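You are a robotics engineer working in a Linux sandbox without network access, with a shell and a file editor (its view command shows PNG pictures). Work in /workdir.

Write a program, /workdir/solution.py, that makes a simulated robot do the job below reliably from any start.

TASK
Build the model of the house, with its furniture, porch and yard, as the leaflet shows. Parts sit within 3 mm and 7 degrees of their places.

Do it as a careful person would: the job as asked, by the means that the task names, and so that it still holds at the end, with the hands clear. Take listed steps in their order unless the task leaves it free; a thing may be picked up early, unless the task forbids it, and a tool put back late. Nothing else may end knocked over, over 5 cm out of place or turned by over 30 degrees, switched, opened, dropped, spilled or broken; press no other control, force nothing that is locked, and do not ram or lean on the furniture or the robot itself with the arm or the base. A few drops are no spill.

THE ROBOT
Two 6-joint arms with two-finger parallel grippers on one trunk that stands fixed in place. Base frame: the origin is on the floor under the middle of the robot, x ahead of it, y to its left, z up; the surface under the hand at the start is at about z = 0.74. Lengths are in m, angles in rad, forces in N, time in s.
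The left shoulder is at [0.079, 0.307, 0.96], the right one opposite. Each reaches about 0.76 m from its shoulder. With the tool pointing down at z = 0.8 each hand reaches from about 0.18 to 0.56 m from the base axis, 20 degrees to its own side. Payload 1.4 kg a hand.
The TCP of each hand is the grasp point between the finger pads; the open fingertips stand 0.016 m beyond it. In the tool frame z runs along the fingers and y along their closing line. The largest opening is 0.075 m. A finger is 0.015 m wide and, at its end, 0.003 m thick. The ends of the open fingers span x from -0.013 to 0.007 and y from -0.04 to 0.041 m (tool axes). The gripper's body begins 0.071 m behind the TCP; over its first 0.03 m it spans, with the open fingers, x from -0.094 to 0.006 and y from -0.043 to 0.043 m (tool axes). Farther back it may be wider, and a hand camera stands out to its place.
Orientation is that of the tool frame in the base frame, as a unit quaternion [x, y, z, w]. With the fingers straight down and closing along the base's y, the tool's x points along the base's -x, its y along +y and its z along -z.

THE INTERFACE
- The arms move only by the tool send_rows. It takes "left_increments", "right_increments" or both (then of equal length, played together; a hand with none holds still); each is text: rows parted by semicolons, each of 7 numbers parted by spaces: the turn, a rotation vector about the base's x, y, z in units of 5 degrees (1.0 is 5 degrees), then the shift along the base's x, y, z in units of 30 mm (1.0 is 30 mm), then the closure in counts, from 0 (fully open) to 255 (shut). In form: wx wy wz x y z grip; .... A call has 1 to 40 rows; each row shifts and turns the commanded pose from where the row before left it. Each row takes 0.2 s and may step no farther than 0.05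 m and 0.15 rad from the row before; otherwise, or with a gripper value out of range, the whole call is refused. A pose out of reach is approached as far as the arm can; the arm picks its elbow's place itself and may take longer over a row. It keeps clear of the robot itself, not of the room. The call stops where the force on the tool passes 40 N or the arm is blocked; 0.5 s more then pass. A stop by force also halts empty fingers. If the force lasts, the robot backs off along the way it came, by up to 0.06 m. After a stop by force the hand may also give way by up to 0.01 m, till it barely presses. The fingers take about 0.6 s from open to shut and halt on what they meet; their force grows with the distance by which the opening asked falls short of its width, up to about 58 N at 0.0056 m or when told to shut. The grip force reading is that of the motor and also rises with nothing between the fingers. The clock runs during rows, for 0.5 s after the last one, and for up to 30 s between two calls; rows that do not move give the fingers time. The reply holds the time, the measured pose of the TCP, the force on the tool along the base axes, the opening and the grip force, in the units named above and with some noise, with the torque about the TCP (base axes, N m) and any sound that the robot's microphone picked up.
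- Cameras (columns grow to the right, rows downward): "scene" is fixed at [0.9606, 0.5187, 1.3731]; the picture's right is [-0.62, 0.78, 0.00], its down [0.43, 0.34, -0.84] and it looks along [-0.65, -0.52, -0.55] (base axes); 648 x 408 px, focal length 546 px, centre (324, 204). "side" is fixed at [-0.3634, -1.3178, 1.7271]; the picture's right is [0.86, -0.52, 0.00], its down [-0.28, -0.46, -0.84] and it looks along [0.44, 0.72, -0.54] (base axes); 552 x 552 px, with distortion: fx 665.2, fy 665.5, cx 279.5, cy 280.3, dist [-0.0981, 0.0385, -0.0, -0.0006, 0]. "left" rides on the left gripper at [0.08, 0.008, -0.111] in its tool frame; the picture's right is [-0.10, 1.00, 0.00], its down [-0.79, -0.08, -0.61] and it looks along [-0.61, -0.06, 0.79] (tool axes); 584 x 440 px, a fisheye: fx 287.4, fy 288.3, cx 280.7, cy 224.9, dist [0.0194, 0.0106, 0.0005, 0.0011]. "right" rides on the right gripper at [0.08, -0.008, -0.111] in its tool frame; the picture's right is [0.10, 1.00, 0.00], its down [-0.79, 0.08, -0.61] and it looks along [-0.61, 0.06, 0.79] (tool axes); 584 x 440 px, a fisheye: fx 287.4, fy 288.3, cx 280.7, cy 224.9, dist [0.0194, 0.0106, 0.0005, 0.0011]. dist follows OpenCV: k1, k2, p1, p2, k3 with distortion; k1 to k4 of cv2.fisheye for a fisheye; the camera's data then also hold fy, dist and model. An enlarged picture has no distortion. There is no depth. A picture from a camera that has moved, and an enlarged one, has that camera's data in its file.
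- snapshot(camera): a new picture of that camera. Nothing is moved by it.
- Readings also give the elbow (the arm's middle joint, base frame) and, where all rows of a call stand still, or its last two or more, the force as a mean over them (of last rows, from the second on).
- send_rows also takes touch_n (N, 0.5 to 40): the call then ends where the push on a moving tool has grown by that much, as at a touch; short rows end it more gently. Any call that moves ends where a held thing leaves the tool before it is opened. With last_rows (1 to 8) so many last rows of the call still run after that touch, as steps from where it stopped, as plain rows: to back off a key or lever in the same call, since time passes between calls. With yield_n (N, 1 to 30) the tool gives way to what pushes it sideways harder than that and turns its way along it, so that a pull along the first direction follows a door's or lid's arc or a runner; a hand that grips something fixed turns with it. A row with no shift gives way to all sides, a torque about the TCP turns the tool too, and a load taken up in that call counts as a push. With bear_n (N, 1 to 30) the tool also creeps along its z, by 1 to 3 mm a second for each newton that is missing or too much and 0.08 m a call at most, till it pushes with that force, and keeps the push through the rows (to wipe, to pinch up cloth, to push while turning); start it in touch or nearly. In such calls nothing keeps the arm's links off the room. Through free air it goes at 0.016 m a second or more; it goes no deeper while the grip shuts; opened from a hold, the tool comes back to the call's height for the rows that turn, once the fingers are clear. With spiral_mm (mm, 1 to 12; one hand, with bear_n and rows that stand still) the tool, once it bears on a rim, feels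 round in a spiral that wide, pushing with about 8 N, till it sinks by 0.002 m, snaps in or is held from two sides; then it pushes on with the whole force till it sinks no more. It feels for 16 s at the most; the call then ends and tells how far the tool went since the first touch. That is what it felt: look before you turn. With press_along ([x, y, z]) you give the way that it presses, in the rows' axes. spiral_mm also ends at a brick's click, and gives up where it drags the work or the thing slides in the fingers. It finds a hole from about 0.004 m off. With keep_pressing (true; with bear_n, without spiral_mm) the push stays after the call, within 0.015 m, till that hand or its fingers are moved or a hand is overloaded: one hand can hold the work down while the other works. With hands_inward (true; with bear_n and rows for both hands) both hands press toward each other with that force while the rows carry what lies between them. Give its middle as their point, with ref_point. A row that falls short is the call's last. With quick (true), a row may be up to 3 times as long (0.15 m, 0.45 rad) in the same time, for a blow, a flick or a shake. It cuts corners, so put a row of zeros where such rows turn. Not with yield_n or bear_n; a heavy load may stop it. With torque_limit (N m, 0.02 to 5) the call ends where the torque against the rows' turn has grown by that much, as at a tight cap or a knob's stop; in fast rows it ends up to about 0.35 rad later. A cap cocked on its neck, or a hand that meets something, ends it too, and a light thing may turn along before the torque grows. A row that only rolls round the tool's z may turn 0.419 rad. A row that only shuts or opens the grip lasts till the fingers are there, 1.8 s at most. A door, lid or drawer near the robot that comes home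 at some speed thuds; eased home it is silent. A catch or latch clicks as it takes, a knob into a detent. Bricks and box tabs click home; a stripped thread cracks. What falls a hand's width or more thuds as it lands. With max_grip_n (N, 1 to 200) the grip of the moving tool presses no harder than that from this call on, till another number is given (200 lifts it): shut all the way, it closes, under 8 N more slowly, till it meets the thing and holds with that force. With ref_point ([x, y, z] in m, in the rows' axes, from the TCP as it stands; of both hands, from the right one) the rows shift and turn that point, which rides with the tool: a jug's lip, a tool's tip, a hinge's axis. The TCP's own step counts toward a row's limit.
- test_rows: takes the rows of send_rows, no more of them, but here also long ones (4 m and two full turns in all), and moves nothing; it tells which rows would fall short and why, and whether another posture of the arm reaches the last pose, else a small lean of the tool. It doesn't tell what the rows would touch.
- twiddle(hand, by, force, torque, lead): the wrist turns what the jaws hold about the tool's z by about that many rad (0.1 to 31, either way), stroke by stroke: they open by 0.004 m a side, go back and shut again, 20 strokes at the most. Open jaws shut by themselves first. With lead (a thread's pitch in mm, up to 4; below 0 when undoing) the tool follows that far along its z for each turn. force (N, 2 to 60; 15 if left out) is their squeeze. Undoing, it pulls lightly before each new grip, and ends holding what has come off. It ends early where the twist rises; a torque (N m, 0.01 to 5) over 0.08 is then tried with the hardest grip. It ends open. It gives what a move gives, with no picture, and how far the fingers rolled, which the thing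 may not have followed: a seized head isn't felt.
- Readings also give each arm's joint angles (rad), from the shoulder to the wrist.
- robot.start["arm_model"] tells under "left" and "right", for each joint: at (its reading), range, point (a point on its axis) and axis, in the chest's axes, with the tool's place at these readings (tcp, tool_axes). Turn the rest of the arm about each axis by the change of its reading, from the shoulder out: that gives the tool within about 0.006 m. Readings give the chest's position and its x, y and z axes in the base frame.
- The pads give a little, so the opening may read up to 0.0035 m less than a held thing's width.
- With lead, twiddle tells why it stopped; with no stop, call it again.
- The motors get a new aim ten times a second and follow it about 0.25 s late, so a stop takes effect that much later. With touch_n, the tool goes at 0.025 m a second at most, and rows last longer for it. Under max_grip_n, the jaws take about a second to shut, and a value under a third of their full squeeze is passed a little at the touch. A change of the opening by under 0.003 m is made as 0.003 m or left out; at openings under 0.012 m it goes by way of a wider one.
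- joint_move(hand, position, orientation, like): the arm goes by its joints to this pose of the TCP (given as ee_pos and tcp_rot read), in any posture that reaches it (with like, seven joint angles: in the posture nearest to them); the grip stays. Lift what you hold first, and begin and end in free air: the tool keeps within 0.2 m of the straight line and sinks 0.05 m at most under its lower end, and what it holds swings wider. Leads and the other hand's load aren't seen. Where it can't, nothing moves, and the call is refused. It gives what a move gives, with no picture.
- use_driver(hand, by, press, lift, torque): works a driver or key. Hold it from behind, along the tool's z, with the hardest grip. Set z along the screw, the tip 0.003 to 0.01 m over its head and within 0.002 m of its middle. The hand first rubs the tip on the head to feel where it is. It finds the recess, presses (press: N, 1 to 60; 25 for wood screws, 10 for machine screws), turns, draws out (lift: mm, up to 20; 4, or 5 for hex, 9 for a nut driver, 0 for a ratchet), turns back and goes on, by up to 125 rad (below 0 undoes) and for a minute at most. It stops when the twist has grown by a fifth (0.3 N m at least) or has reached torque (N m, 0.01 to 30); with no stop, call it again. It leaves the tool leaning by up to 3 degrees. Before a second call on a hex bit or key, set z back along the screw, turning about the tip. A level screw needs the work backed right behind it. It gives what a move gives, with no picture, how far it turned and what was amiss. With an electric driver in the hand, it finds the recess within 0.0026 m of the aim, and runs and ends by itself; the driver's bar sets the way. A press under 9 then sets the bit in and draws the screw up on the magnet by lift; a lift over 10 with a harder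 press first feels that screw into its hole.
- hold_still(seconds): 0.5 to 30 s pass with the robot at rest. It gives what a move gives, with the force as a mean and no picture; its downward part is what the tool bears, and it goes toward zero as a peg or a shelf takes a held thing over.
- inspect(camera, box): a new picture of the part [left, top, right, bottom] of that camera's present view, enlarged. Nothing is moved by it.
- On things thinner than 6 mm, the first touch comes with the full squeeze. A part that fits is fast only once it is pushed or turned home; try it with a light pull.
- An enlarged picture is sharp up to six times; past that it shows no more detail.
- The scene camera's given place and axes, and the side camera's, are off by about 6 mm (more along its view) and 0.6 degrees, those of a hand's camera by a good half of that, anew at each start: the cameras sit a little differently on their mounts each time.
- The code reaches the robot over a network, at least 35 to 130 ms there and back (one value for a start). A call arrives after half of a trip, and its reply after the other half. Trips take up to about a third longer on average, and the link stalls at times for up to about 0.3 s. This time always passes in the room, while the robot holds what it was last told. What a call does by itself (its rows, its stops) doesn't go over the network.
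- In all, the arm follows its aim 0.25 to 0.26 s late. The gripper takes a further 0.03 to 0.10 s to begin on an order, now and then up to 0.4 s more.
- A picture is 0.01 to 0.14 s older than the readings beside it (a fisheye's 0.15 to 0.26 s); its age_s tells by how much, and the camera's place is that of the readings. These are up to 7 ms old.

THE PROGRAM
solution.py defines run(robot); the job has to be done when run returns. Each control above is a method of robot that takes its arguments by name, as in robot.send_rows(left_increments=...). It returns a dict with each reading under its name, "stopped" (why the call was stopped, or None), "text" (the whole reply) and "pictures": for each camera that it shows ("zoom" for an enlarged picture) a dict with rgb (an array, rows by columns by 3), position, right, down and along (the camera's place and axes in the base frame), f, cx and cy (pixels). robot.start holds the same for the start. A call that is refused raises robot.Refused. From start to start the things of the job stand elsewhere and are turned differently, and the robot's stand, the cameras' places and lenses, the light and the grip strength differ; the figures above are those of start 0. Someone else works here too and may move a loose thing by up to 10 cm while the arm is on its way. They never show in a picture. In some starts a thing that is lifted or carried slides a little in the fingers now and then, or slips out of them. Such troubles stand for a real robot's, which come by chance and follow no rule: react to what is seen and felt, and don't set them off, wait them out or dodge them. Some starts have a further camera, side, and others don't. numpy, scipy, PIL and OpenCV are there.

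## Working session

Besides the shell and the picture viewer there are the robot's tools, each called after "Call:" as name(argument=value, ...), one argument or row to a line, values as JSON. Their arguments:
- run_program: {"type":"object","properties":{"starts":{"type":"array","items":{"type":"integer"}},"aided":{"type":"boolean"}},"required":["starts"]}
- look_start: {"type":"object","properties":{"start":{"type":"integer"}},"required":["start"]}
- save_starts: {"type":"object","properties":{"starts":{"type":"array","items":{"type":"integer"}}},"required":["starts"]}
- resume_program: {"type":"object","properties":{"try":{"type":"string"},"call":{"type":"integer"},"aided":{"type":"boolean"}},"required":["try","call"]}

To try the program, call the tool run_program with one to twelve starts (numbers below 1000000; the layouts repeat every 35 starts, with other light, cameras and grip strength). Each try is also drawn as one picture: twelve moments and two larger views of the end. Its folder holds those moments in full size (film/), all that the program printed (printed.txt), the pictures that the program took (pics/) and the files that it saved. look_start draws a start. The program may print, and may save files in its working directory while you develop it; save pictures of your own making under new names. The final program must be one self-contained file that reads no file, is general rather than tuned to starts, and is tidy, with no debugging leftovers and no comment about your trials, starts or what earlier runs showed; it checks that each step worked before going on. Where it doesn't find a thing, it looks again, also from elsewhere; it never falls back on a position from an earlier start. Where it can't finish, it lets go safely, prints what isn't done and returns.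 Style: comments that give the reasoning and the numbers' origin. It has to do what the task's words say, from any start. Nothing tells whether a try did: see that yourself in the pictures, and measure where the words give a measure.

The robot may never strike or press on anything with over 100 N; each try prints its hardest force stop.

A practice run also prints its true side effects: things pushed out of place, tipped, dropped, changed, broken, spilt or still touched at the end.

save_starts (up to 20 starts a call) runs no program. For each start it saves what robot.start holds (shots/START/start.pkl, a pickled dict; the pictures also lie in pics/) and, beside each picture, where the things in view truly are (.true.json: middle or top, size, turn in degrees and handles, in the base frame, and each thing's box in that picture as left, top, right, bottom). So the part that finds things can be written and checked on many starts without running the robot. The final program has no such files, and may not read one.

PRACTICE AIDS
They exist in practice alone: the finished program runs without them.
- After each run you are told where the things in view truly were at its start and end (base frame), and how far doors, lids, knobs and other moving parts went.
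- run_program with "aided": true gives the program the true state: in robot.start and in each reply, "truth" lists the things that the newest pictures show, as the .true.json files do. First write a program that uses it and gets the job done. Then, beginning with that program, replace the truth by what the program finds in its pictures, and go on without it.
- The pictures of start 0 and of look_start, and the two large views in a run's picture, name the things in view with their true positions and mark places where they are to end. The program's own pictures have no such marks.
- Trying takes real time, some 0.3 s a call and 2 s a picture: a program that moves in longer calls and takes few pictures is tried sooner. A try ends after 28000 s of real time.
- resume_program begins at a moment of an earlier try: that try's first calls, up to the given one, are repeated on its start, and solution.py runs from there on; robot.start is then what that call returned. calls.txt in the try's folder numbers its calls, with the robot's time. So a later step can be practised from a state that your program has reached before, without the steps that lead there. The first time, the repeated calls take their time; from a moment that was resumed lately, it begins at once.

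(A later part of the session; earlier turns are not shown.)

```bash
cd /workdir/dev; cat f_plan.py
```

```text
# ----------------------------------------------------------------------------------------------
# Planning: which hand takes a part by which grasp, and the way there. Costs are in units of
# "about as risky as a tool that leans by 45 degrees"; what can't be done costs inf.
# ----------------------------------------------------------------------------------------------

TAKE_GAP, LEAVE_GAP = 14 * MM, 8 * MM  # how much wider than a part the fingers are before and after
STANDOFF = 40 * MM                     # a hand looks at a part from here, and leaves it to here
OVERHEAD = 16 * MM                     # a part arrives this far above where it could touch its seat
MARGIN = 18 * MM                       # what a travelling hand keeps from everything
# From its camera, a hand's fingers are seen between 30 and 55 degrees off the tool's axis.
CLEAR_VIEW, BEHIND_FINGERS = 18 * DEG, 42 * DEG
SPARES = 0.05, 0, -0.03                # rad kept from the joints' ends: as a rule, and if need be; room shrinks alike
REGRASP = 5                            # the cost of changing the grasp on the way


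class Part(Body):
    def __init__(self, kind, T=None, parent=None):
        super().__init__(kind.shape, T, parent)
        self.kind, self.lost = kind, T is None
        self.shunned = []  # the grasps that have failed on it
        self.alarm = GONE  # the support below which it is doubted
        self.score = 1     # how well it showed at the last close look
        self.searches = self.reseats = self.misses = self.failures = 0  # misses before it is held, failures while it is
        self.buried = False  # it sits badly, and what covers it has to come off
        self.squared = None  # in a hand: how it was meant to sit in the fingers

    @property
    def placed(self):
        """Whether it has ever been seen."""
        return self.local is not None

    @property
    def seated(self):
        return isinstance(self.parent, Part)

    @property
    def bar(self):
        """The support at which it counts as seen. If close looks keep finding it where a hand has missed it, it just shows poorly."""
        return max(FAINT.get(self.kind, SHOWN) - 0.04 * self.misses, GONE + 0.05)

    @property
    def play(self):
        """How it may stand in a seat, as a covariance: the narrower its foot, the more it can lean and turn."""
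        x, y, _ = np.ptp(self.shape.corners[self.shape.corners[:, 2] <= 0], axis=0) / MM
        axes = np.kron(np.eye(2), self.local[:3, :3])
        return axes @ spread(np.minimum((30 / y, 30 / x, 80 / max(x, y)), 3.5), (0.8, 0.8, 0.4)) @ axes.T

    def square(self):
        """The pads draw a held part between them and square it up; it can only slide and turn along them."""
        self.local = nudged(self.squared, difference(self.local, self.squared) * (0, 1, 0, 1, 0, 1))

    def near(self, other, margin=0):
        return length(self.middle - other.middle) < self.shape.radius + margin


class Seat(Part):
    """A place for a part. Its gates are the heights at which the part has to be threaded on its way down."""

    def __init__(self, kind, local, parent, gates=None, below=None):
        super().__init__(kind, local, parent)
        self.gates, self.below = gates or (kind.depth,), below  # below is the seat of what it is on

    def above(self, height):
        return shifted(self.T, self.parent.T[:3, 2] * height)

    @property
    def ideal(self):
        """Where it would be if what it is on had no play."""
        return self.below.ideal @ self.local if self.below else self.T

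    def way_round(self, part):
        turns = self.kind.turns
        return turns[length(difference(inv(self.T) @ part.T, turns)[:, :3]).argmin()]

    def landing(self, part):
        """Where a part comes to stand that is let go just above it."""
        turn = self.way_round(part)
        return self.T @ nudged(turn, difference(inv(self.T) @ part.T, turn) * (0, 0, 1, 1, 1, 0))

    def misfit(self, part):
        """How far the part's middle is from its ideal place, and by how much it is turned."""
        T, turned = inv(self.ideal) @ part.T, inv(self.T @ self.way_round(part)) @ part.T
        turns = length(difference(turned, np.eye(4))[:3]) if len(self.kind.turns) <= 4 else angle(T[:3, 2], Z)
        return length(apply(T, self.shape.middle) - self.shape.middle), turns

    def holds(self, part):
        """Whether the part is down in it, whatever it makes of the play."""
        *aside, height = apply(inv(self.T), part.T[:3, 3])
        return part.kind is self.kind and np.hypot(*aside) < 4.5 * MM and abs(height) < 3 * MM and self.misfit(part)[1] < 9 * DEG

    def true(self, part):
        """The task allows 3 mm and 7 degrees. Some is kept for the error of measuring, and for the play of what the floor carries."""
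        return all(np.less(self.misfit(part), ((1.4 if self.kind is FLOOR else 2.4) * MM, 5 * DEG)))

    def tolerates(self, part):
        return all(np.less(self.misfit(part), (2.9 * MM, 6.5 * DEG)))


def backed(tool, distance=STANDOFF):
    return tool @ pose(p=-Z * distance)


def approach(tool):
    """The poses that are checked of a hand's last stretch. The camera is too small for the two ends to tell all."""
    return [tool, backed(tool), backed(tool, STANDOFF / 2)]


def rate(arm, tools, openings, obstacles, spare):
    """The cost of each row of tool poses; its first pose is the one at the work."""
    shape = tools.shape[:-3]
    tools, openings = tools.reshape(-1, *tools.shape[-3:]), np.broadcast_to(openings, shape).ravel().clip(None, WIDEST)
    cost, ease, room = np.full(len(tools), np.inf), np.ones(len(tools)), np.ones(len(tools))
    ok = np.flatnonzero((slack(joints_for(arm.side, tools[:, 0])) > -0.35) & (tools[:, 0, 2, 2] < 0.3))
    for k in range(tools.shape[1]):
        if len(ok):
            q = arm.joints(tools[ok, k], 2)
            ease[ok] = np.minimum(ease[ok], slack(q))
            q, ok = q[ease[ok] > spare], ok[ease[ok] > spare]
        if len(ok):
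            room[ok] = np.minimum(room[ok], arm.clearance(q, openings[ok], obstacles))
            ok = ok[room[ok] > (spare - 0.05) * 0.03]
    cost[ok] = ((angle(tools[ok, 0, :3, 2], -Z) / (45 * DEG)) ** 2 + 2 * (1 - np.minimum(ease[ok] / 0.3, 1)) ** 2
                + 2 * (1 - np.minimum(room[ok] / (5 * MM), 1)) ** 2)
    return cost.reshape(shape)


def take_costs(arm, kind, T, grasps, widths, obstacles, spare=SPARES[0]):
    """For a part that stands at T: by grasp and by the way round."""
    tools = T @ kind.turns @ grasps[:, None]
    ways = np.stack([*approach(tools), shifted(tools, Z * (kind.depth + 10 * MM))], 2)
    return rate(arm, ways, widths[:, None] + TAKE_GAP, obstacles, spare)


def put_costs(arm, seat, grasps, widths, obstacles, spare=SPARES[0], short=0):
    """By grasp and by the way round. The part is let go short of its seat by this much."""
    held = seat.kind.turns @ grasps[:, None]
    low, top = seat.above(short) @ held, seat.gates[0] + OVERHEAD
    ways = np.stack([low, seat.above(top) @ held, backed(low, STANDOFF / 2), seat.above(top / 2) @ held], 2)
    return rate(arm, ways, widths[:, None] + LEAVE_GAP, obstacles, spare)


def route(arm, goal, obstacles):
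    """Joint angles to go through to goal, keeping a margin from all things, except near the two ends."""
    ends = np.array([arm.q, goal])
    load = arm.cargo
    opening = arm.opening if arm.load else max(arm.opening, WIDEST * (1 - arm.grip / 255))
    room = arm.clearances(ends, opening, obstacles, load)

    def free(q):
        # That one thing is very close at an end is no leave to come as close to the others.
        allowed = np.minimum(room, room.min(1, keepdims=True).clip(margin / 2, None))
        need = (allowed - MM + slope * length((q[:, None] - ends) * LEVERS)[..., None]).min(1).clip(None, margin)
        return (arm.clearances(q, opening, obstacles, load) >= need).all(1)

    tools = arm.tool(ends)
    exits = [way for d in (0.03, 0.06, 0.1) for way in (shifted(tools, Z * d), backed(tools, d))]
    for slope, count, margin in ((0.25, 0, MARGIN), (0.25, 150, MARGIN), (0.1, 400, MARGIN), (0.05, 400, MARGIN / 2), (0, 400, MARGIN / 3)):
        between = ends[0] + RANDOM.uniform(-0.2, 1.2, (count, 1)).clip(0, 1) * (ends[1] - ends[0])
        between += RANDOM.normal(size=(count, 6)) * RANDOM.uniform(0, 0.35, (count, 1))
        nodes = arm.joints(np.concatenate([*exits, shifted(arm.tool(between), RANDOM.uniform(0, 0.18, (count, 1)) * Z)]), 1)
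        nodes = np.vstack([arm.trail[-8 if count else -1:], nodes[slack(nodes) > 0]])
        nodes = np.vstack([ends, nodes[free(nodes)][:70]])
        span = length((nodes[:, None] - nodes) * LEVERS)
        cost, sound = span + 0.04, set()
        # Legs are checked only as the shortest way comes to need them.
        for _ in range(150):
            distance, before = dijkstra(cost, indices=0, return_predecessors=True)
            if np.isinf(distance[1]):
                break
            path = [1]
            while path[0]:
                path.insert(0, before[path[0]])
            for a, b in itertools.pairwise(path):
                if (a, b) not in sound and not free(np.linspace(nodes[a], nodes[b], int(span[a, b] / 0.01) + 3)).all():
                    cost[a, b] = cost[b, a] = np.inf
                    break
                sound.add((a, b))
            else:
                return nodes[path[1:]]
    raise NoWay(f'the {arm.name} arm has no free way')


def viewpoints(arm, target, distances, obstacles, bearing=CLEAR_VIEW):
    """The joint angles from which the hand's camera has target at this angle from the tool's axis."""
    azimuth, pitch, roll, distance = (v.ravel() for v in np.meshgrid(
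        np.arange(0, 360, 20) * DEG, np.arange(10, 81, 14) * DEG, np.array([0, -35, 35, -70, 70]) * DEG, distances))
    sight = about(2, azimuth) @ about(1, -pitch) @ about(2, roll)
    R = sight @ about(1, bearing) @ DOWN
    q = arm.joints(pose(R, target + sight[:, :, 2] * distance[:, None] - R @ inv(arm.hand.local)[:3, 3]), 2)
    q = q[slack(q) > 0.1]
    return q[arm.clearance(q, WIDEST, obstacles, arm.cargo) > MARGIN] if len(q) else q


def telling(eye, body, others, blind):
    """How many of a body's edge points show from eye, and how well they tell its place along blind."""
    points, along = body.shape.seen_edges(apply(inv(body.T), eye), body.shape.radius / 16)
    sight = apply(body.T, points) - eye
    across = unit(np.cross(sight, along @ body.T[:3, :3].T))[cast(others, eye, unit(sight)) > length(sight) - 0.3 * MM]
    return (0.08 + (across @ blind) ** 2).sum()


def meetings(giver, taker, given, taken, widths, part, obstacles):
    """The giver's joint angles at which both hands can have the part by these grasps, or None."""
    places = np.array(list(itertools.product((0.27, 0.33, 0.39), (-0.12, -0.04, 0.04, 0.12), (0.88, 0.93, 0.98, 1.03))))
    poses = pose(Rotation.random(6000, RANDOM).as_matrix(), RANDOM.choice(places, 6000)) @ pose(p=-part.shape.middle)
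    poses = poses[(slack(joints_for(giver.side, poses @ given)) > 0.1) & (slack(joints_for(taker.side, poses @ taken)) > 0.1)]
    if not len(poses):
        return None
    cost = poses[:, 2, 3] * 10  # the lower, the shorter a fall
    for arm, grasp, width in zip((giver, taker), (given, taken), widths):
        cost = cost + rate(arm, np.stack(approach(poses @ grasp), 1), width + TAKE_GAP, obstacles, 0.15)
    for k in np.argsort(cost)[:min(12, np.isfinite(cost).sum())]:
        q = giver.joints(poses[k] @ given)
        taking = taker.joints(np.array(approach(poses[k] @ taken)))
        if (gaps(apply(poses[k], part.shape.skin(8 * MM)), 0, obstacles).min() > 15 * MM
                and taker.clearance(taking, widths[1] + TAKE_GAP, giver.bodies(q, widths[0] + LEAVE_GAP)).min() > 2 * MM):
            return q
    return None


def next_move(arms, part, seat, spots, obstacles, spare):
    """The first move of the cheapest way to get a part into its seat.

    ('take', arm, grasp, width), ('put', arm, seat, turn) or ('pass', giver, q, taker, grasp, width).
    If no one grasp will do, the part is set down at one of the spots, or changes hands, or both.
    """
    kind, holder = part.kind, next((arm for arm in arms if arm.load is part), None)
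    grasps, widths, costs = kind.grasps
    if spare < SPARES[0] and not holder:  # where the usual grasps won't do, one between them may
        pinch = pose(p=Z * Kind.PINCH)
        changes = RANDOM.uniform(-1, 1, (3, len(grasps), 6)) * six((0, 5, 0), (2, 0, 2))
        grasps = np.concatenate([grasps, *(grasps @ pinch @ nudged(np.eye(4), changes) @ inv(pinch))])
        widths, costs = np.tile(widths, 4), np.r_[costs, np.tile(costs + 0.3, 3)]
    for grasp in part.shunned:
        costs = costs + 1.5 * np.exp(-length(difference(kind.turns @ grasps[:, None], grasp) / six(20, 6)).min(1) ** 2)
    if holder:
        own = inv(part.local)[None], np.array([holder.opening + MM])
        starts = {holder: (np.zeros(1), *own)}
    else:
        taking = {arm: take_costs(arm, kind, part.T, grasps, widths, obstacles, spare) + costs[:, None] for arm in arms}
        starts = {arm: (cost.min(1), grasps, widths) for arm, cost in taking.items()}
    allowance = (min(spare, 0), kind.drop) if holder else (SPARES[0], 0)
    options = []

    def offer(cost, arm, i, move):
        if np.isfinite(cost):
            grasp = None if holder else kind.turns[taking[arm][i].argmin()] @ grasps[i]
            options.append((cost, move if holder else ('take', arm, grasp, widths[i])))

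    def offer_puts(place, then):
        for arm, (cost, held, held_widths) in starts.items():
            some = np.flatnonzero(np.isfinite(cost))
            if len(some):
                total = put_costs(arm, place, held[some], held_widths[some], obstacles, *allowance) + cost[some, None] + then
                i, k = np.unravel_index(total.argmin(), total.shape)
                offer(total.min(), arm, some[i], ('put', arm, place, kind.turns[k]))

    def best():
        return min(options, key=lambda option: option[0], default=(np.inf, None))

    offer_puts(seat, 0)
    if spots and best()[0] > REGRASP + 3:
        finish = {arm: put_costs(arm, seat, grasps, widths, obstacles).min(1) + costs for arm in arms}
        useful = []
        for spot in spots():
            then = min((take_costs(arm, kind, spot.T, grasps[ok], widths[ok], obstacles).min(1) + cost[ok]).min(initial=np.inf)
                       for arm, cost in finish.items() for ok in [np.isfinite(cost)])
            if np.isfinite(then) and (holder or length(spot.middle - part.middle) > 5 * MM):
                useful.append((spot, then + REGRASP))
                offer_puts(*useful[-1])
            if len(options) > 8:
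                break
        if best()[0] > 2 * REGRASP + 5:
            for giver, (cost, held, held_widths) in starts.items():
                taker = next(arm for arm in arms if arm is not giver)
                onward = np.min([finish[taker]] + [put_costs(taker, spot, grasps, widths, obstacles).min(1) + then + costs
                                                   for spot, then in useful[:4]], 0)
                for total, i, grasp, width in passes(kind, (cost, held, held_widths), (onward, grasps, widths))[:25]:
                    q = meetings(giver, taker, held[i], grasp, (held_widths[i], width), part, obstacles)
                    if q is not None:
                        offer(total + REGRASP, giver, i, ('pass', giver, q, taker, grasp, width))
                        break
    if not options:
        raise NoWay(f'no grasp brings the {kind.name} to its place')
    return best()[1]


def passes(kind, giving, taking):
    """Pairs of grasps that leave room for both hands, cheapest first: cost, giver's number, grasp, width."""
    (cost, held, held_widths), (onward, grasps, widths) = giving, taking
    turns = kind.turns[::max(1, len(kind.turns) // 4)]
    takers = np.flatnonzero(np.isfinite(onward))
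    takers = takers[np.argsort(onward[takers] + RANDOM.random(len(takers)))[:70]]
    pairs = []
    for i in np.argsort(cost + RANDOM.random(len(cost)))[:min(20, np.isfinite(cost).sum())] if len(takers) else ():
        giver = [Body(hand_shape(round((held_widths[i] + LEAVE_GAP) / MM)), held[i])]
        tools = turns[:, None] @ grasps[takers]
        room = gaps(apply(tools, hand_points(np.minimum(widths[takers] + TAKE_GAP, WIDEST))), HAND_RADII, giver).min(2)
        pairs += [(cost[i] + onward[takers[j]] + 2 * (1 - min(room[k, j] / (10 * MM), 1)), i, tools[k, j], widths[takers[j]])
                  for k, j in zip(*np.nonzero(room > 3 * MM))]
    return sorted(pairs, key=lambda pair: pair[0])
```

```bash
cd /workdir/dev; cat h_build.py
```

```text
# ----------------------------------------------------------------------------------------------
# Handling: taking a part and putting it down, each watched and checked.
# ----------------------------------------------------------------------------------------------

GRIP = 35           # N
HOVER = 4 * MM      # a part is lined up this far above each gate
PECK = 5.5 * MM     # and then lowered this far past it; on the rim, these soft joints make about 4 N of that
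CHAMFER = 1 * MM    # a part that is farther than this past a gate isn't on its rim
ALIGNED = 1.1 * MM  # the holes leave 1.25 mm a side
CENTRED = 0.7 * MM  # about one small move in three ends this near its aim
TRIES = 3           # after so many troubles with a held part, it is set down and taken afresh


def in_hand(part):
    """How a part may sit in the fingers: the pads fix it but for a slide and a turn between them."""
    return spread((0.4, 6, 0.4), (2.5, 0.35, 3), part.local[:3, 3] - Z * Kind.PINCH)


class Placing:
    """An arm, the part that it holds, and the seat and way round that this is to go into."""

    def __init__(self, arm, seat, turn):
        self.arm, self.part, self.seat, self.turn = arm, arm.load, seat, turn
        self.watchers, self.shift = [arm], np.eye(4)

    def tool(self, height):
        """The tool's pose that has the part this high over its seat."""
        return self.seat.above(height) @ self.shift @ self.turn @ inv(self.part.local)

    def errors(self):
        return self.part.corners - apply(self.seat.T @ self.shift @ self.turn, self.part.shape.corners)

    @property
    def height(self):
        return self.errors()[:, 2].max()

    @property
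    def aside(self):
        return np.sqrt(np.mean(length(self.errors()[:, :2]) ** 2))


class Handler(Scene):
    def roomiest(self, arm, tools, openings, obstacles):
        """The first of these openings that leaves the fingers 3 mm of room at the tool poses, or else the last."""
        q = arm.joints(np.array(tools))
        openings = np.minimum(openings, WIDEST)
        return next((opening for opening in openings if arm.clearance(q, opening, obstacles).min() > 3 * MM), openings[-1])

    def retreat(self, arm):
        """Draw the open fingers off what they are round, the way that gets them clearest."""
        start = arm.hand.T
        along = start[:3, 2]
        shifts = np.array([unit(-along + aside) * distance for distance in (0.045, 0.03, 0.02)
                           for aside in (0, 0.6 * Z, *np.outer((0.5, -0.5, 1.5, -1.5), start[:3, 0]))])
        q = arm.joints(shifted(start, shifts[:, None] * np.linspace(0.2, 1, 5)[:, None]))
        room, apart = (arm.clearance(q.reshape(-1, 6), arm.opening, bodies).reshape(len(q), -1) for bodies in (self.obstacles(), arm.other.bodies()))
        worth = (3 * room.min(1) + room[:, -1].clip(None, 0.015) + 2 * apart.min(1).clip(None, 0)
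                 + 0.005 * (unit(shifts) @ -along) + slack(q).min(1).clip(None, 0))
        arm.glide(shifted(start, shifts[worth.argmax()]))

    def release(self, arm):
        """Open as wide as there is room, so that the fingers leave without brushing the part."""
        obstacles = [thing for thing in self.obstacles(arm.load) if thing not in (TOP, self.tray, self.base)]
        obstacles += arm.other.bodies() if arm.other.load else []
        arm.load = None
        arm.open(self.roomiest(arm, [arm.hand.T], arm.opening + MM + LEAVE_GAP * np.array([3, 2, 1.5, 1]), obstacles))
        self.retreat(arm)

    def grasp(self, arm, part, grasp, width):
        """Shut the fingers on a part, wherever it stands, or in the other hand."""
        giver, planned = arm.other if arm.other.load is part else None, part.T
        part.shunned.append(grasp)  # unless it works
        arm.set_opening(width + TAKE_GAP)
        self.travel(arm, arm.joints(backed(planned @ grasp)))
        # It may have been moved while the arm was on its way. One view tells its height and lean
        # poorly, so those are held to what is known.
        doubt = in_hand(part) if giver else spread((0.5, 0.5, 2), (2, 2, 0.4), planned[:3, 3] - part.middle)
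        views = self.pictures(self.arms if giver else [arm], part.corners, 0.05)
        if part.misses or sum(len(view.edges_of(part, self.things)[0]) for view in views) < 25:  # the fingers hide it
            views += self.overlook(part.corners)
        if not self.measure(views, part, doubt, reach=4 * MM) or not giver and self.face_about(views, part):
            part.misses += 1
            self.doubts |= {} if giver else {part: 1}
            raise Trouble(f'the {part.kind.name} does not show before the {arm.name} hand')
        if not giver and any(thing.near(part, 0.05) for thing in self.doubtful):
            raise Trouble(f'things are not as they were round the {part.kind.name}')
        goal = part.T @ grasp
        if np.isinf(rate(arm, goal[None, None], width + TAKE_GAP, self.obstacles(part), -0.04)):
            raise NoWay(f'the {part.kind.name} needs another grasp')
        arm.settle(backed(goal), 3 * MM, 1)
        arm.glide(backed(goal, 2 * MM))
        arm.settle(goal, 1.1 * MM)
        arm.shut(GRIP)
        # The pads give, so the opening reads a little short.
        if not -3.5 * MM < arm.opening - width < 2 * MM:
            self.doubts |= {} if giver else {part: 1}
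            arm.open(max(width + TAKE_GAP, arm.opening + LEAVE_GAP))
            self.retreat(arm)
            raise Trouble(f'the fingers missed the {part.kind.name}')
        part.shunned.pop()
        arm.load, part.squared, part.misses, part.failures = part, inv(grasp), 0, 0
        part.attach(arm.hand)
        part.square()

    def take(self, arm, part, grasp, width):
        """Pick a part up, or take it from the other hand."""
        self.grasp(arm, part, grasp, width)
        if arm.other.load is part:
            self.release(arm.other)
        else:
            arm.glide(shifted(arm.hand.T, Z * (part.kind.depth + 12 * MM)))

    def attend(self, placing, heights):
        """Bring the other hand's camera to bear on the seat, out of the way of the arm at these heights."""
        arm, seat = placing.arm, placing.seat
        swept = [body for h in heights for body in arm.bodies(arm.joints(placing.tool(h)), arm.opening + LEAVE_GAP)]
        if self.face([arm.other], seat.middle, [arm.camera.T], seat, swept):
            placing.watchers.append(arm.other)

    def watch(self, placing):
        """Measure the held part against its seat."""
        part, seat = placing.part, placing.seat
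        points = np.vstack([part.corners, seat.corners[seat.shape.corners[:, 2] <= 0]])
        views = self.pictures(placing.watchers, points)
        if seat.gates[0] or len(views) < 2 or part.failures:  # one camera alone tells little of how far off things are
            views += self.overlook(points)
        part.square()
        shown = self.measure(views, part, in_hand(part), [seat.parent])
        if self.face_about(views, part):
            part.squared = part.squared @ at(yaw=180)
            raise Trouble(f'the {part.kind.name} is held the other way round')
        if not shown and (part.failures < 2 * TRIES or seat.gates[0]):  # on level ground it can be set down unseen
            raise Trouble(f'the {part.kind.name} does not show in the {placing.arm.name} hand')
        if not self.doubts.keys().isdisjoint(seat.lineage()):
            raise Trouble(f'the place of the {part.kind.name} has moved')

    def way_in(self, seat, part, gate):
        """The shift that gives a part room at a gate made by other parts, which stand as their play lets them."""
        neighbours = [thing for thing in self.things if thing.parent is seat.parent and thing is not part]
        if seat.kind is PORCH and gate:
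            tops = [apply(inv(seat.T) @ thing.T, Z * COLUMN.shape.high[2]) for thing in neighbours if thing.kind is COLUMN]
            return pose(p=np.mean(tops, 0) * (1, 1, 0))
        shifts = lattice(np.linspace(-1.2, 1.2, 13), np.linspace(-1.2, 1.2, 13), 0)
        room = gaps(apply(seat.above(gate - 5 * MM) @ shifts, part.shape.skin(4 * MM)), 0, neighbours, 1.5 * MM).min(1)
        return shifts[(room - 0.1 * length(shifts[:, :3, 3])).argmax()]

    def thread(self, placing, gate):
        """Get the part through a gate. Each move ends about a millimetre off, so it may take some tries."""
        arm, inside = placing.arm, gate - PECK / 2
        for _ in range(8):
            self.watch(placing)
            if placing.height < inside:
                return
            far = arm.miss(placing.tool(gate + HOVER)) > 4 * ALIGNED
            if placing.height > gate - CHAMFER:
                arm.settle(placing.tool(gate + HOVER), ALIGNED, 5)
                if far:
                    continue
            lag = arm.lag
            arm.glide(placing.tool(gate - PECK))
            if inside < placing.height < gate - CHAMFER:  # it is in, and friction has held the arm back
                arm.glide(placing.tool(gate - PECK))
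            if placing.height > inside:
                arm.glide(placing.tool(gate + HOVER), lag=lag)
        raise Trouble(f'the {placing.part.kind.name} did not go in')

    def set_down(self, placing):
        """Centre the part just over its seat, let go, and see how it sits."""
        arm, part, seat = placing.arm, placing.part, placing.seat
        if seat in self.seats:
            # Half of the play of what it is on is made up for.
            placing.shift = pose(p=apply(inv(seat.T), seat.ideal[:3, 3]) * (0.5, 0.5, 0)) @ BIAS.get(seat.kind, np.eye(4))
        for tries in range(9):
            if placing.height < seat.kind.drop and (placing.aside < CENTRED or tries > 5 or seat not in self.seats):
                break
            if not arm.glide(placing.tool(0.5 * MM - 0.2 * MM * tries), 0.8 if tries else 1):
                break
        if placing.height > seat.kind.drop + MM:
            raise Trouble(f'the {seat.kind.name} does not go down')
        self.place(part, seat.landing(part))
        self.release(arm)
        shown = self.measure(self.pictures(placing.watchers, part.corners), part, part.play, [seat.parent])
        self.place(part, part.T)
        if not shown or not seat.holds(part):
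            self.doubts[part] = 1

    def put(self, arm, seat, turn):
        """Bring the held part to a seat and into it, watched by both hands' cameras."""
        placing, part, kind = Placing(arm, seat, turn), arm.load, seat.kind
        # The house may be moved while the arm is on its way, so the part comes in above all of it if it can.
        near = seat.gates[0] + OVERHEAD
        skyline = max(thing.corners[:, 2].max() for thing in self.things if seat.lineage()[-1] in thing.lineage())
        tops = np.linspace(max(near, skyline - seat.T[2, 3] + kind.depth + 10 * MM), near, 5)
        costs = rate(arm, np.array([[placing.tool(top)] for top in tops]), arm.opening, self.obstacles(part), SPARES[0])
        top = tops[np.r_[np.isfinite(costs[:-1]), True].argmax()]
        self.travel(arm, arm.joints(placing.tool(top)))
        self.attend(placing, (top, near, 0))
        self.watch(placing)
        if any(thing.near(seat, 0.05) for thing in self.doubtful):
            raise Trouble(f'things are not as they were round the place of the {kind.name}')
        if np.isinf(put_costs(arm, seat, (turn @ inv(part.local))[None], np.array([arm.opening + MM]),
                              self.obstacles(part), -0.04, kind.drop)[0, 0]):
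            raise NoWay(f'the {kind.name} sits askew in the fingers')
        arm.settle(placing.tool(top), 3 * MM, 1)
        try:
            for number, gate in enumerate(seat.gates):
                placing.shift = self.way_in(seat, part, gate)
                # Between close neighbours the way down is made in short steps, each put right.
                for height in np.linspace(placing.height, gate + HOVER, 4 if number else 2)[1:]:
                    arm.glide(placing.tool(height))
                    arm.settle(placing.tool(height), 1.5 * ALIGNED, 1)
                    if placing.height > height + 6 * MM:
                        raise Trouble(f'the {kind.name} is caught on its way down')
                if gate:
                    self.thread(placing, gate)
                else:
                    self.watch(placing)
            self.set_down(placing)
        except Trouble as trouble:
            if arm.load and not isinstance(trouble, Stopped):
                arm.glide(shifted(arm.hand.T, Z * max(near - placing.height, 5 * MM)))
            raise

    def reseat(self, seat, part):
        """Move a part within the play of its seat, without lifting it. Says whether a hand could get at it."""
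        grasps, widths, costs = part.kind.grasps
        costs = np.array([take_costs(arm, part.kind, part.T, grasps, widths, self.obstacles(part)) + costs[:, None] for arm in self.arms])
        if np.isinf(costs.min()):
            return False
        a, i, k = np.unravel_index(costs.argmin(), costs.shape)
        arm, turn = self.arms[a], seat.way_round(part)
        self.grasp(arm, part, part.kind.turns[k] @ grasps[i], widths[i])
        placing = Placing(arm, seat, turn)
        try:
            self.attend(placing, (0,))
            self.watch(placing)
            self.set_down(placing)
        finally:
            if arm.load:
                self.place(part, part.T)
                self.release(arm)
        return True

    def put_right(self, seat, part):
        """Look closely at a part that seems to sit badly, and move it if it does."""
        if self.confirm(part) and seat.holds(part) and not seat.true(part):
            part.reseats += 1
            part.buried = not self.reseat(seat, part) and not seat.tolerates(part)


# ----------------------------------------------------------------------------------------------
# Building: one move at a time, each chosen from how things stand now.
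# ----------------------------------------------------------------------------------------------

PATIENCE = 16  # troubles in a row, without a step gained, before the job is given up
SETBACKS = Trouble, ValueError  # the latter is numpy's answer to a fit or a plan that has degenerated
# The house is looked over before and after the walls are covered, and at the end: after so many steps.
INSPECTIONS = {number + after for number, (kind, _, _) in enumerate(STEPS) if kind in (FLOOR, ROOF) for after in (0, 1)} | {len(STEPS)}


class Builder(Handler):
    inspected = None  # how many steps were done when the house was last looked over

    @property
    def held(self):
        return next((arm.load for arm in self.arms if arm.load), None)

    @property
    def done(self):
        """The parts of the steps that are done, from the first on."""
        return list(itertools.takewhile(lambda part: part and not part.buried, map(self.sitter, self.seats)))

    def spots(self, part, fall=None):
        """Places to set a part down: free holders that fit it, and level room that no seat needs.

        It stands there firmly, or, given a fall (mm), is held any way up and that high above.
        """
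        kind, others = part.kind, self.obstacles(part)
        spots = [Seat(kind, T, self.tray) for kinds, T in SLOTS if kind in kinds]
        spots = [spot for spot in spots if gaps(spot.corners + Z * kind.depth, 0, [o for o in others if o is not self.tray]).min() > 3 * MM]
        tops = [(self.base, 130, 100, 0), (self.tray, 175, 450, 0)]
        tops += [(floor, 66, 46, 11) for floor in self.done if floor.kind is FLOOR and floor is not part]
        rests = np.array(kind.rests[:kind.stands] if fall is None else kind.rests)
        for top, x, y, z in tops if len(rests) else ():
            local = at(RANDOM.uniform(-x, x, 2000), RANDOM.uniform(-y, y, 2000), z, RANDOM.uniform(0, 360, 2000)) @ RANDOM.choice(rests, 2000)
            local = local[(np.abs(apply(local, kind.shape.corners)[..., :2]) < (x * MM, y * MM)).all((1, 2))][:600]
            skin = apply(top.T @ local, kind.shape.skin(8 * MM))
            holes = [seat for seat in self.seats if seat.parent is top and seat.local[2, 3] < (z + 1) * MM]
            free = ((gaps(skin + Z * 3 * MM, 0, [top]).min(1) > 2.5 * MM) & (gaps(skin, 0, holes).min(1) > 0)
                    & (gaps(skin, 0, [o for o in others if o not in (top, TOP, self.tray)]).min(1) > 6 * MM))
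            spots += [Seat(kind, at(z=fall or 0) @ T, top, (0,)) for T in local[free][:60]]
        # Both hands reach best straight ahead of the robot.
        return sorted(spots, key=lambda spot: length(spot.middle[:2] - (0.36, 0)) + 0.15 * RANDOM.random())

    def above(self, body, lowest, highest):
        """The parts, other than those of finished steps, that a body would meet between these lifts."""
        def depth(one, other):
            return -gaps(apply(one.T, one.shape.skin(4 * MM)), 0, [other]).min()

        swept, but = [Body(body.shape, shifted(body.T, Z * lift)) for lift in np.linspace(lowest, highest, 5)], (body, self.held, *self.done)
        return [part for part in self.parts[1:] if part in self.things and part not in but
                and any(max(depth(part, other), depth(other, part)) > 2.2 * MM for other in swept)]

    def uppermost(self, part):
        """The part itself if it can be lifted, or else the one that has to come off it first."""
        def foot(body):
            return body.corners[:, 2].min()

        riders = [rider for rider in self.above(part, 6 * MM, 20 * MM) + self.riders(part) if foot(rider) > foot(part)]
        return self.uppermost(max(riders, key=foot)) if riders else part

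    def plan(self, part, seat, *ignored):
        """The next move toward a seat; with less room to spare if there is no other way."""
        for spare in SPARES:
            with contextlib.suppress(NoWay):
                return next_move(self.arms, part, seat, lambda: self.spots(part), self.obstacles(part, *ignored), spare)
        return None

    def in_the_way(self, part, seat, others):
        """The hand as it would take a part if these others were gone, and those of them that it would meet."""
        move = self.plan(part, seat, *others)
        if not move:
            return [], []
        _, arm, grasp, width = move
        q = arm.joints(np.array(approach(part.T @ grasp)))
        return arm.bodies(q[0], width + TAKE_GAP)[3:4], [other for other in others if arm.clearance(q, width + TAKE_GAP, [other]).min() < 2 * MM]

    def plan_aside(self, part, shunned=(), fall=None):
        """The next move that gets a part away from these places, best to where later steps won't hem it in."""
        later = [seat for seat in self.seats[len(self.done):] if seat.parent in self.things]
        spots = [spot for spot in self.spots(part, fall) if gaps(spot.corners, 0, shunned, 0.05).min() > 0.03]
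        spots.sort(key=lambda spot: gaps(spot.corners, 0, later, 0.05).min() < 0.045)
        for spot, spare in itertools.product(spots[:25] + spots[25::5], SPARES[::2]):
            with contextlib.suppress(NoWay):
                return next_move(self.arms, part, spot, None, self.obstacles(part), spare)
        return None

    def plan_lay(self, part):
        """For a held part that can't be stood anywhere: lay it down, and let go as low as the fingers get."""
        return next(filter(None, (self.plan_aside(part, fall=fall) for fall in (0, 6, 12, 18))), None)

    def perform(self, part, action, arm, *rest):
        if action == 'take':
            self.take(arm, part, *rest)
        elif action == 'put':
            self.put(arm, *rest)
        else:
            self.travel(arm, rest[0])
            self.take(rest[1], part, *rest[2:])

    def advance(self, seat):
        """One move toward filling a seat: with its part, or with what is in the way of that."""
        loose = [part for part in self.parts[1:] if part in self.things and part not in self.done]
        fitting = [part for part in loose if part.kind is seat.kind]
        fitting.sort(key=lambda part: (not part.buried, part is not self.held, any(self.sitter(other) is part for other in self.seats),
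                                       length(part.middle - seat.middle)))
        blockers = [part for part in self.above(seat, 0, seat.gates[0] + OVERHEAD) if part is not fitting[0]]
        if fitting[0].buried and not blockers and not self.held:
            fitting[0].buried = False
            return None
        held, weary = self.held, self.held and self.held.failures >= TRIES
        move = weary and self.plan_aside(held)
        if move:
            self.perform(held, *move)
            held.shunned.append(inv(held.squared))
            self.doubts |= dict.fromkeys((held, seat.parent), 1)
            return None
        for part in [] if blockers or fitting[0].buried else fitting:
            if self.held is part or not self.held and self.uppermost(part) is part:
                move = self.plan(part, seat)
                if move:
                    return self.perform(part, *move)
        wanted, others = [seat, fitting[0]], [part for part in loose if part not in fitting]
        neighbours = [part for part in others if any(part.near(place, place.shape.radius + 0.03) for place in wanted)]
        neighbours.sort(key=lambda part: min(length(part.middle - place.middle) for place in wanted))
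        if not (held or blockers or fitting[0].buried):
            hand, blockers = self.in_the_way(fitting[0], seat, others)
            wanted += hand
        for part in [held] if held else map(self.uppermost, blockers + neighbours):
            move = self.plan_aside(part, [place for place in wanted if place is not part]) or weary and self.plan_lay(part)
            if move:
                return self.perform(part, *move)
        if not self.held:
            self.doubts[fitting[0]] = 1
            fitting[0].lost = fitting[0].score < SURE and not fitting[0].seated  # it may be a mere likeness
        raise NoWay(f'no grasp brings the {seat.kind.name} to its place')

    def recover(self, arm):
        """After a stop: see whether the load is still there, and doubt all that the hand may have hit."""
        part, arm.load = arm.load, None
        arm.send([arm.aim], rest=3)
        if part and arm.opening > Arm.EMPTY:
            arm.load = part
        elif part:
            part.attach(None)
            part.lost = True
        tips = arm.hand.T[:3, 3]
        for thing in self.parts:
            if thing in self.things and thing is not self.held and gaps(tips[None], 0, [thing], 0.1)[0] < 0.04:
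                self.doubts[thing] = 1

    def step(self):
        """Clear up a doubt, look for what is missing, or make a move. Says whether there is more to do."""
        done = self.done
        seat = self.seats[len(done)] if len(done) < len(self.seats) else None
        doubtful = [part for part in self.doubtful if part is not self.held]
        # A part that a later step needs may yet turn up; only the present step's can't be done without.
        needed = self.base.lost or seat and all(part not in self.things or part in done for part in self.parts if part.kind is seat.kind)
        untrue = [(place, part) for place, part in zip(self.seats, done) if part.reseats < 3 and not place.true(part)]
        if doubtful:
            self.confirm(max(doubtful, key=lambda part: part.shape.radius))
        elif needed or any(part.searches < 2 for part in self.missing):
            self.seek()
            if self.missing:
                raise Trouble('not found: ' + ', '.join(part.kind.name for part in self.missing))
        elif untrue and not self.held:
            self.put_right(*untrue[0])
        elif self.inspected != len(done) and not self.held and len(done) in INSPECTIONS:
            self.inspected = len(done)
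            self.inspect()
        elif seat:
            self.advance(seat)
        else:
            return False
        return True

    def build(self):
        troubles, best, stopped = 0, 0, None
        for _ in range(30 * len(self.seats)):
            try:
                if stopped:
                    self.recover(stopped)
                    stopped = None
                if not self.step():
                    return
            except SETBACKS as trouble:
                print(f'Step {len(self.done) + 1}: {trouble}.')
                troubles, stopped = troubles + 1, getattr(trouble, 'arm', None)
                if self.held:
                    self.held.failures += 1
            if len(self.done) > best:
                troubles, best = 0, len(self.done)
                for arm in self.arms:
                    arm.wary = 0
            if troubles > PATIENCE:
                return

    def finish(self):
        """Set down what is still held, and take the hands away."""
        for _ in range(3):
            with contextlib.suppress(*SETBACKS):
                move = self.held and (self.plan_aside(self.held) or self.plan_lay(self.held))
                if move:
                    self.perform(self.held, *move)
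        for arm in self.arms:
            with contextlib.suppress(*SETBACKS):
                if arm.load:
                    # With no place for it, it is lowered till it is just clear of what is under it.
                    drops = np.arange(0, 0.3, 0.004)
                    q = arm.joints(shifted(arm.hand.T, -drops[:, None] * Z))
                    free = (slack(q) > 0) & (arm.clearance(q, arm.opening, self.obstacles(arm.load), arm.cargo) > 0)
                    arm.follow(q[:max(1, free.argmin())], 0.016)
                    self.release(arm)
                self.park(arm)


def run(robot):
    builder = Builder(robot)
    for _ in range(4):
        try:
            builder.survey()
        except SETBACKS as trouble:
            print(f'Looking round: {trouble}.')
            builder.finish()
            builder.forget()
        else:
            builder.build()
            break
    builder.finish()
    undone = [seat.kind.name for seat in builder.seats if not builder.sitter(seat)]
    print('Not in place: ' + ', '.join(undone) + '.' if undone else 'The house is built.')
```

```bash
cd /workdir/dev; cat b8.py n.py; tail -15 ../runs/034_start131/log.txt; tail -3 ../runs/034_start131/calls.txt | cut -c1-200; ls ../runs/034_start131/rec | tail -8
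```

```text
exec(open('n.py').read())
sc=load(glob.glob('/workdir/runs/'+sys.argv[1])[0],'s%04d'%int(sys.argv[2]))
for p in sc.parts+sc.seats: p.__dict__.setdefault('failures',0)
def perform(part,action,arm,*rest):
    print(name_of(part),action,arm.name, *(('lean %.0f w %.0f'%(angle((part.T@rest[0])[:3,2],-Z)/DEG,rest[1]*1e3), slack(arm.joints(part.T@rest[0])), arm.clearance(arm.joints((part.T@rest[0])[None]),rest[1]+TAKE_GAP,sc.obstacles(part))) if action=='take' else (p6(rest[0].T),) if action=='put' else ()))
sc.perform=perform
for k in range(int(sys.argv[3])):
    t=time.time()
    try: sc.advance(sc.seats[len(sc.done)])
    except Trouble as e: print(e)
    print('%.1fs'%(time.time()-t))
import os
for f in ['a_geom','b_parts','c_arm','d_fit','e_find','f_plan','g_eyes','h_build','z_log','ntools']:
    if os.path.exists('/workdir/dev/'+f+'.py'): exec(compile(open('/workdir/dev/'+f+'.py').read(),f+'.py','exec'))
   travel right 1 1.1s [-0.3 -0.4  0.2  1.1 -1.4  1.6]
  m16 c51 p[24] ok 0.2s lawn_base 0.42/0 | cam[-0.  -0.1 -0.  -0.2 -0.5  0.5]
   travel left 1 1.5s [ 0.1 -0.   0.1 -0.2 -0.  -0.6]
  m17 c53 p[25] ok 0.4s lawn_base 0.71/265 | cam[-0.4 -0.2 -0.2  1.8 -1.3 -2.7]
   travel left 1 2.2s [ 0.   0.4 -0.6 -2.2 -0.4 -1.4]
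  m18 c55 p[26] ok 0.4s lawn_base 0.57/17 | cam[-0.   0.   0.1  0.2  0.   0.5]
   travel left 2 2.0s [ 0.5  0.1  0.3 -0.7  0.5  1.4]
  m19 c58 p[27] ok 0.5s lawn_base 0.70/148 | cam[-0.   0.1  0.1 -0.1  0.2  0.2]
   travel left 1 2.0s [ 0.  -0.3 -0.   0.8 -0.8 -0. ]
  m20 c60 p[28] ok 0.2s lawn_base 0.42/0 | cam[ 0.1  0.2  0.  -0.2 -0.5 -1.3]
   travel left 1 2.5s [-0.2  0.4  0.1 -1.4  1.6 -1.6]
  m21 c62 p[29] ok 0.2s lawn_base 0.58/22 | cam[-0.   0.2  0.1 -0.   0.8 -1.1]
  leaflet (223.9 62.2 -9.9 yaw -0.9 lean 0.1) found
 find_missing 1 roof upper_flo porch_roo table bed sofa
  find roof 1 700 0.61 (401.5 -374.9 756.5 yaw 4.8 lean 0.6) 11.8s
60 189.0 s snapshot
61 196.3 s send_rows
62 196.4 s snapshot
m014.pkl
m015.pkl
m016.pkl
m017.pkl
m018.pkl
m019.pkl
m020.pkl
m021.pkl
```

```bash
cd /workdir/dev; cat ../runs/034_start159/printed.txt | uniq -c | head; ls ../runs/034_start159/rec | grep -E '^s' | tail -30 | tr '\n' ' '; ./pl 034_start159 | uniq | head -30; ./pl 029_start124 | uniq | head -20
```

```text
      1 TROUBLE c119 step 1 no grasp brings the sofa to its place
      1 TROUBLE c124 step 1 no grasp brings the sofa to its place
      1 TROUBLE c128 step 1 no grasp brings the sofa to its place
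      1 TROUBLE c132 step 1 no grasp brings the sofa to its place
      1 TROUBLE c136 step 1 no grasp brings the sofa to its place
      1 TROUBLE c140 step 1 no grasp brings the sofa to its place
      1 TROUBLE c144 step 1 no grasp brings the sofa to its place
      1 TROUBLE c148 step 1 no grasp brings the sofa to its place
      1 TROUBLE c152 step 1 no grasp brings the sofa to its place
      1 TROUBLE c156 step 1 no grasp brings the sofa to its place
s0067.pkl s0072.pkl s0078.pkl s0082.pkl s0089.pkl s0093.pkl s0097.pkl s0104.pkl s0119.pkl s0124.pkl s0128.pkl s0132.pkl s0136.pkl s0140.pkl s0144.pkl s0148.pkl s0152.pkl s0156.pkl s0160.pkl s0164.pkl s0168.pkl s0172.pkl s0176.pkl s0180.pkl s0184.pkl   confirm table 0.49 [0.7 0.1 0 0 0.3 0.3] there
  confirm roof 0.61 [0 1.1 0 -0.1 -0.1 -1.5] there
  confirm upper_flo 0.55 [-0.5 -0.3 0.1 -0.2 0.2 -0.2] there
  confirm porch_roo 0.69 [-0.7 0.8 0 0.4 -0.6 -0.1] there
  confirm tree 0.66 [0.9 -1 7.5 1.5 -0.2 -0.4] there
  confirm bed 0.58 [-0.3 1.1 0.2 0.6 -0.2 -0.3] there
  confirm sofa 0.51 [-84.7 8.4 0.1 1 -4.1 9.5] there
T97 l porch_roo L16 shut 57.4 34.1 [-0.1 0 -0.1 0.4 -0.2 0.1]
P104 l porch_roo SPOT L16 m 2.0 0.8 [0.4 0.2 -0.1 -0.7 1.1 30.7] [-0.1 0 0.1 0.3 -0.3 5.1] [-0.4 0.1 -0.6 1.6 -1.3 -0.1]
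  ! c119 step 1 no grasp brings the sofa to its place
  confirm sofa 0.58 [2.8 -0.5 0.3 0 1.1 0.4] there
  ! c124 step 1 no grasp brings the sofa to its place
  confirm sofa 0.54 [-0.1 -0.1 0.1 0.1 -0.1 -0.2] there
  ! c128 step 1 no grasp brings the sofa to its place
  confirm sofa 0.56 [0 0.3 0.2 -0.1 -0.1 0 ] there
  ! c132 step 1 no grasp brings the sofa to its place
  confirm sofa 0.57 [-0.2 0 0.1 -0.1 -0.2 0.1] there
  ! c136 step 1 no grasp brings the sofa to its place
  confirm sofa 0.58 [0.2 -0.1 -0.2 0.3 0.1 -0.3] there
  ! c140 step 1 no grasp brings the sofa to its place
  confirm sofa 0.54 [-0.1 -0.1 0.1 -0.4 0 0 ] there
  ! c144 step 1 no grasp brings the sofa to its place
  confirm sofa 0.59 [-0.5 0.1 -0.5 0.3 -0.1 0.1] there
  ! c148 step 1 no grasp brings the sofa to its place
  confirm sofa 0.59 [0.8 -0.1 0.5 0.1 0.2 -0.3] there
  ! c152 step 1 no grasp brings the sofa to its place
  confirm sofa 0.55 [-0.4 0.1 -0.1 -0.2 -0.2 0.1] there
  ! c156 step 1 no grasp brings the sofa to its place
  confirm sofa 0.59 [0.1 0.1 -0.1 0.3 -0.1 0.1] there
  ! c160 step 1 no grasp brings the sofa to its place
  confirm sofa 0.55 [-101.5 13.7 -2.8 -2.3 -8.3 10.2] there
  confirm porch_roo 0.65 [-9.8 13.8 -0.1 0.9 -0.6 1.5] there
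  confirm roof 0.53 [0.1 1.1 0 -0.2 -0.1 -1.6] there
  confirm upper_flo 0.63 [-0.3 0 0.1 0.1 0.3 -0.3] there
  confirm tree 0.59 [-0.2 0 -16.7 2 0 -1.7] there
  confirm table 0.52 [-0.1 -0.9 -0.2 1.5 0 -0.1] there
  confirm bed 0.60 [-0.7 -0.5 -0.1 0.6 -0.5 -0.3] there
T98 l porch_roo L27 shut 57.3 33.6 [0.2 0.1 -0.1 0.1 0.7 1.4]
P107 l porch_roo SPOT L27 m 0.7 0.2 [0.4 0 0.6 0.8 3.5 18 ] [-0.4 0.2 -0.3 -0.6 -0.4 4.1] [-0.1 0 0.2 -0.4 -0.5 0.2]
T122 l sofa L28 shut 49.6 32.9 [0 0 0 0.4 0.2 -0.3]
T136 r sofa L74 shut 23.7 32.5 [-0.3 0.1 -0.2 0 0.2 -1.2]
P146 r sofa L10 m 0.7 1.6 [0 0.1 -0.1 -0.3 0.2 12.5] [-0.4 0.1 -0.3 -0.2 -0.4 4.2] [1.5 -0.4 -0.3 0.2 0.6 -0.5]
T169 l table L10 shut 25.2 32.6 [0 0 0 0.5 0 -0.3]
P176 l table SPOT L10 m 0.8 1.0 [-0.4 -0.2 -0.1 0.6 0.1 32.5] [-0.1 -0.1 0.1 0 0.6 3 ] [0.1 0.9 0.3 -0.1 0.7 0.3]
T190 l table L1 shut 25.2 31.5 [0 0 0 -0.4 0.3 0.1]
P199 l table L0 m 0.3 0.9 [0.3 -0.3 -0.2 0.5 0.5 13.6] [-0.4 0.1 0.3 0.5 -0.1 1.1] [0.4 -0.8 -0.1 0.1 0.2 -0.3]
T223 l doorway_w L0 shut 5.6 32.8 [0.1 0 0.1 0.3 0.5 -0.3]
P233 l doorway_w L0 m 0.4 0.4 [-0.4 0 -0.1 0.2 0 9.8] [0.2 0.1 0.1 -0.4 -0.1 2.7] [0.4 0 -0.1 -0.4 0.1 0.1]
T258 l long_bric L20 shut 5.2 34.7 [0.3 -0.2 0.3 0.6 0.2 0.2]
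P266 l long_bric L20 m 0.5 0.1 [0 -0.2 0 -0.3 -0.5 13.1] [0.2 0 0 -0.3 -0.6 0.4] [-0.1 0 0.1 -0.4 -0.4 0.1]
```

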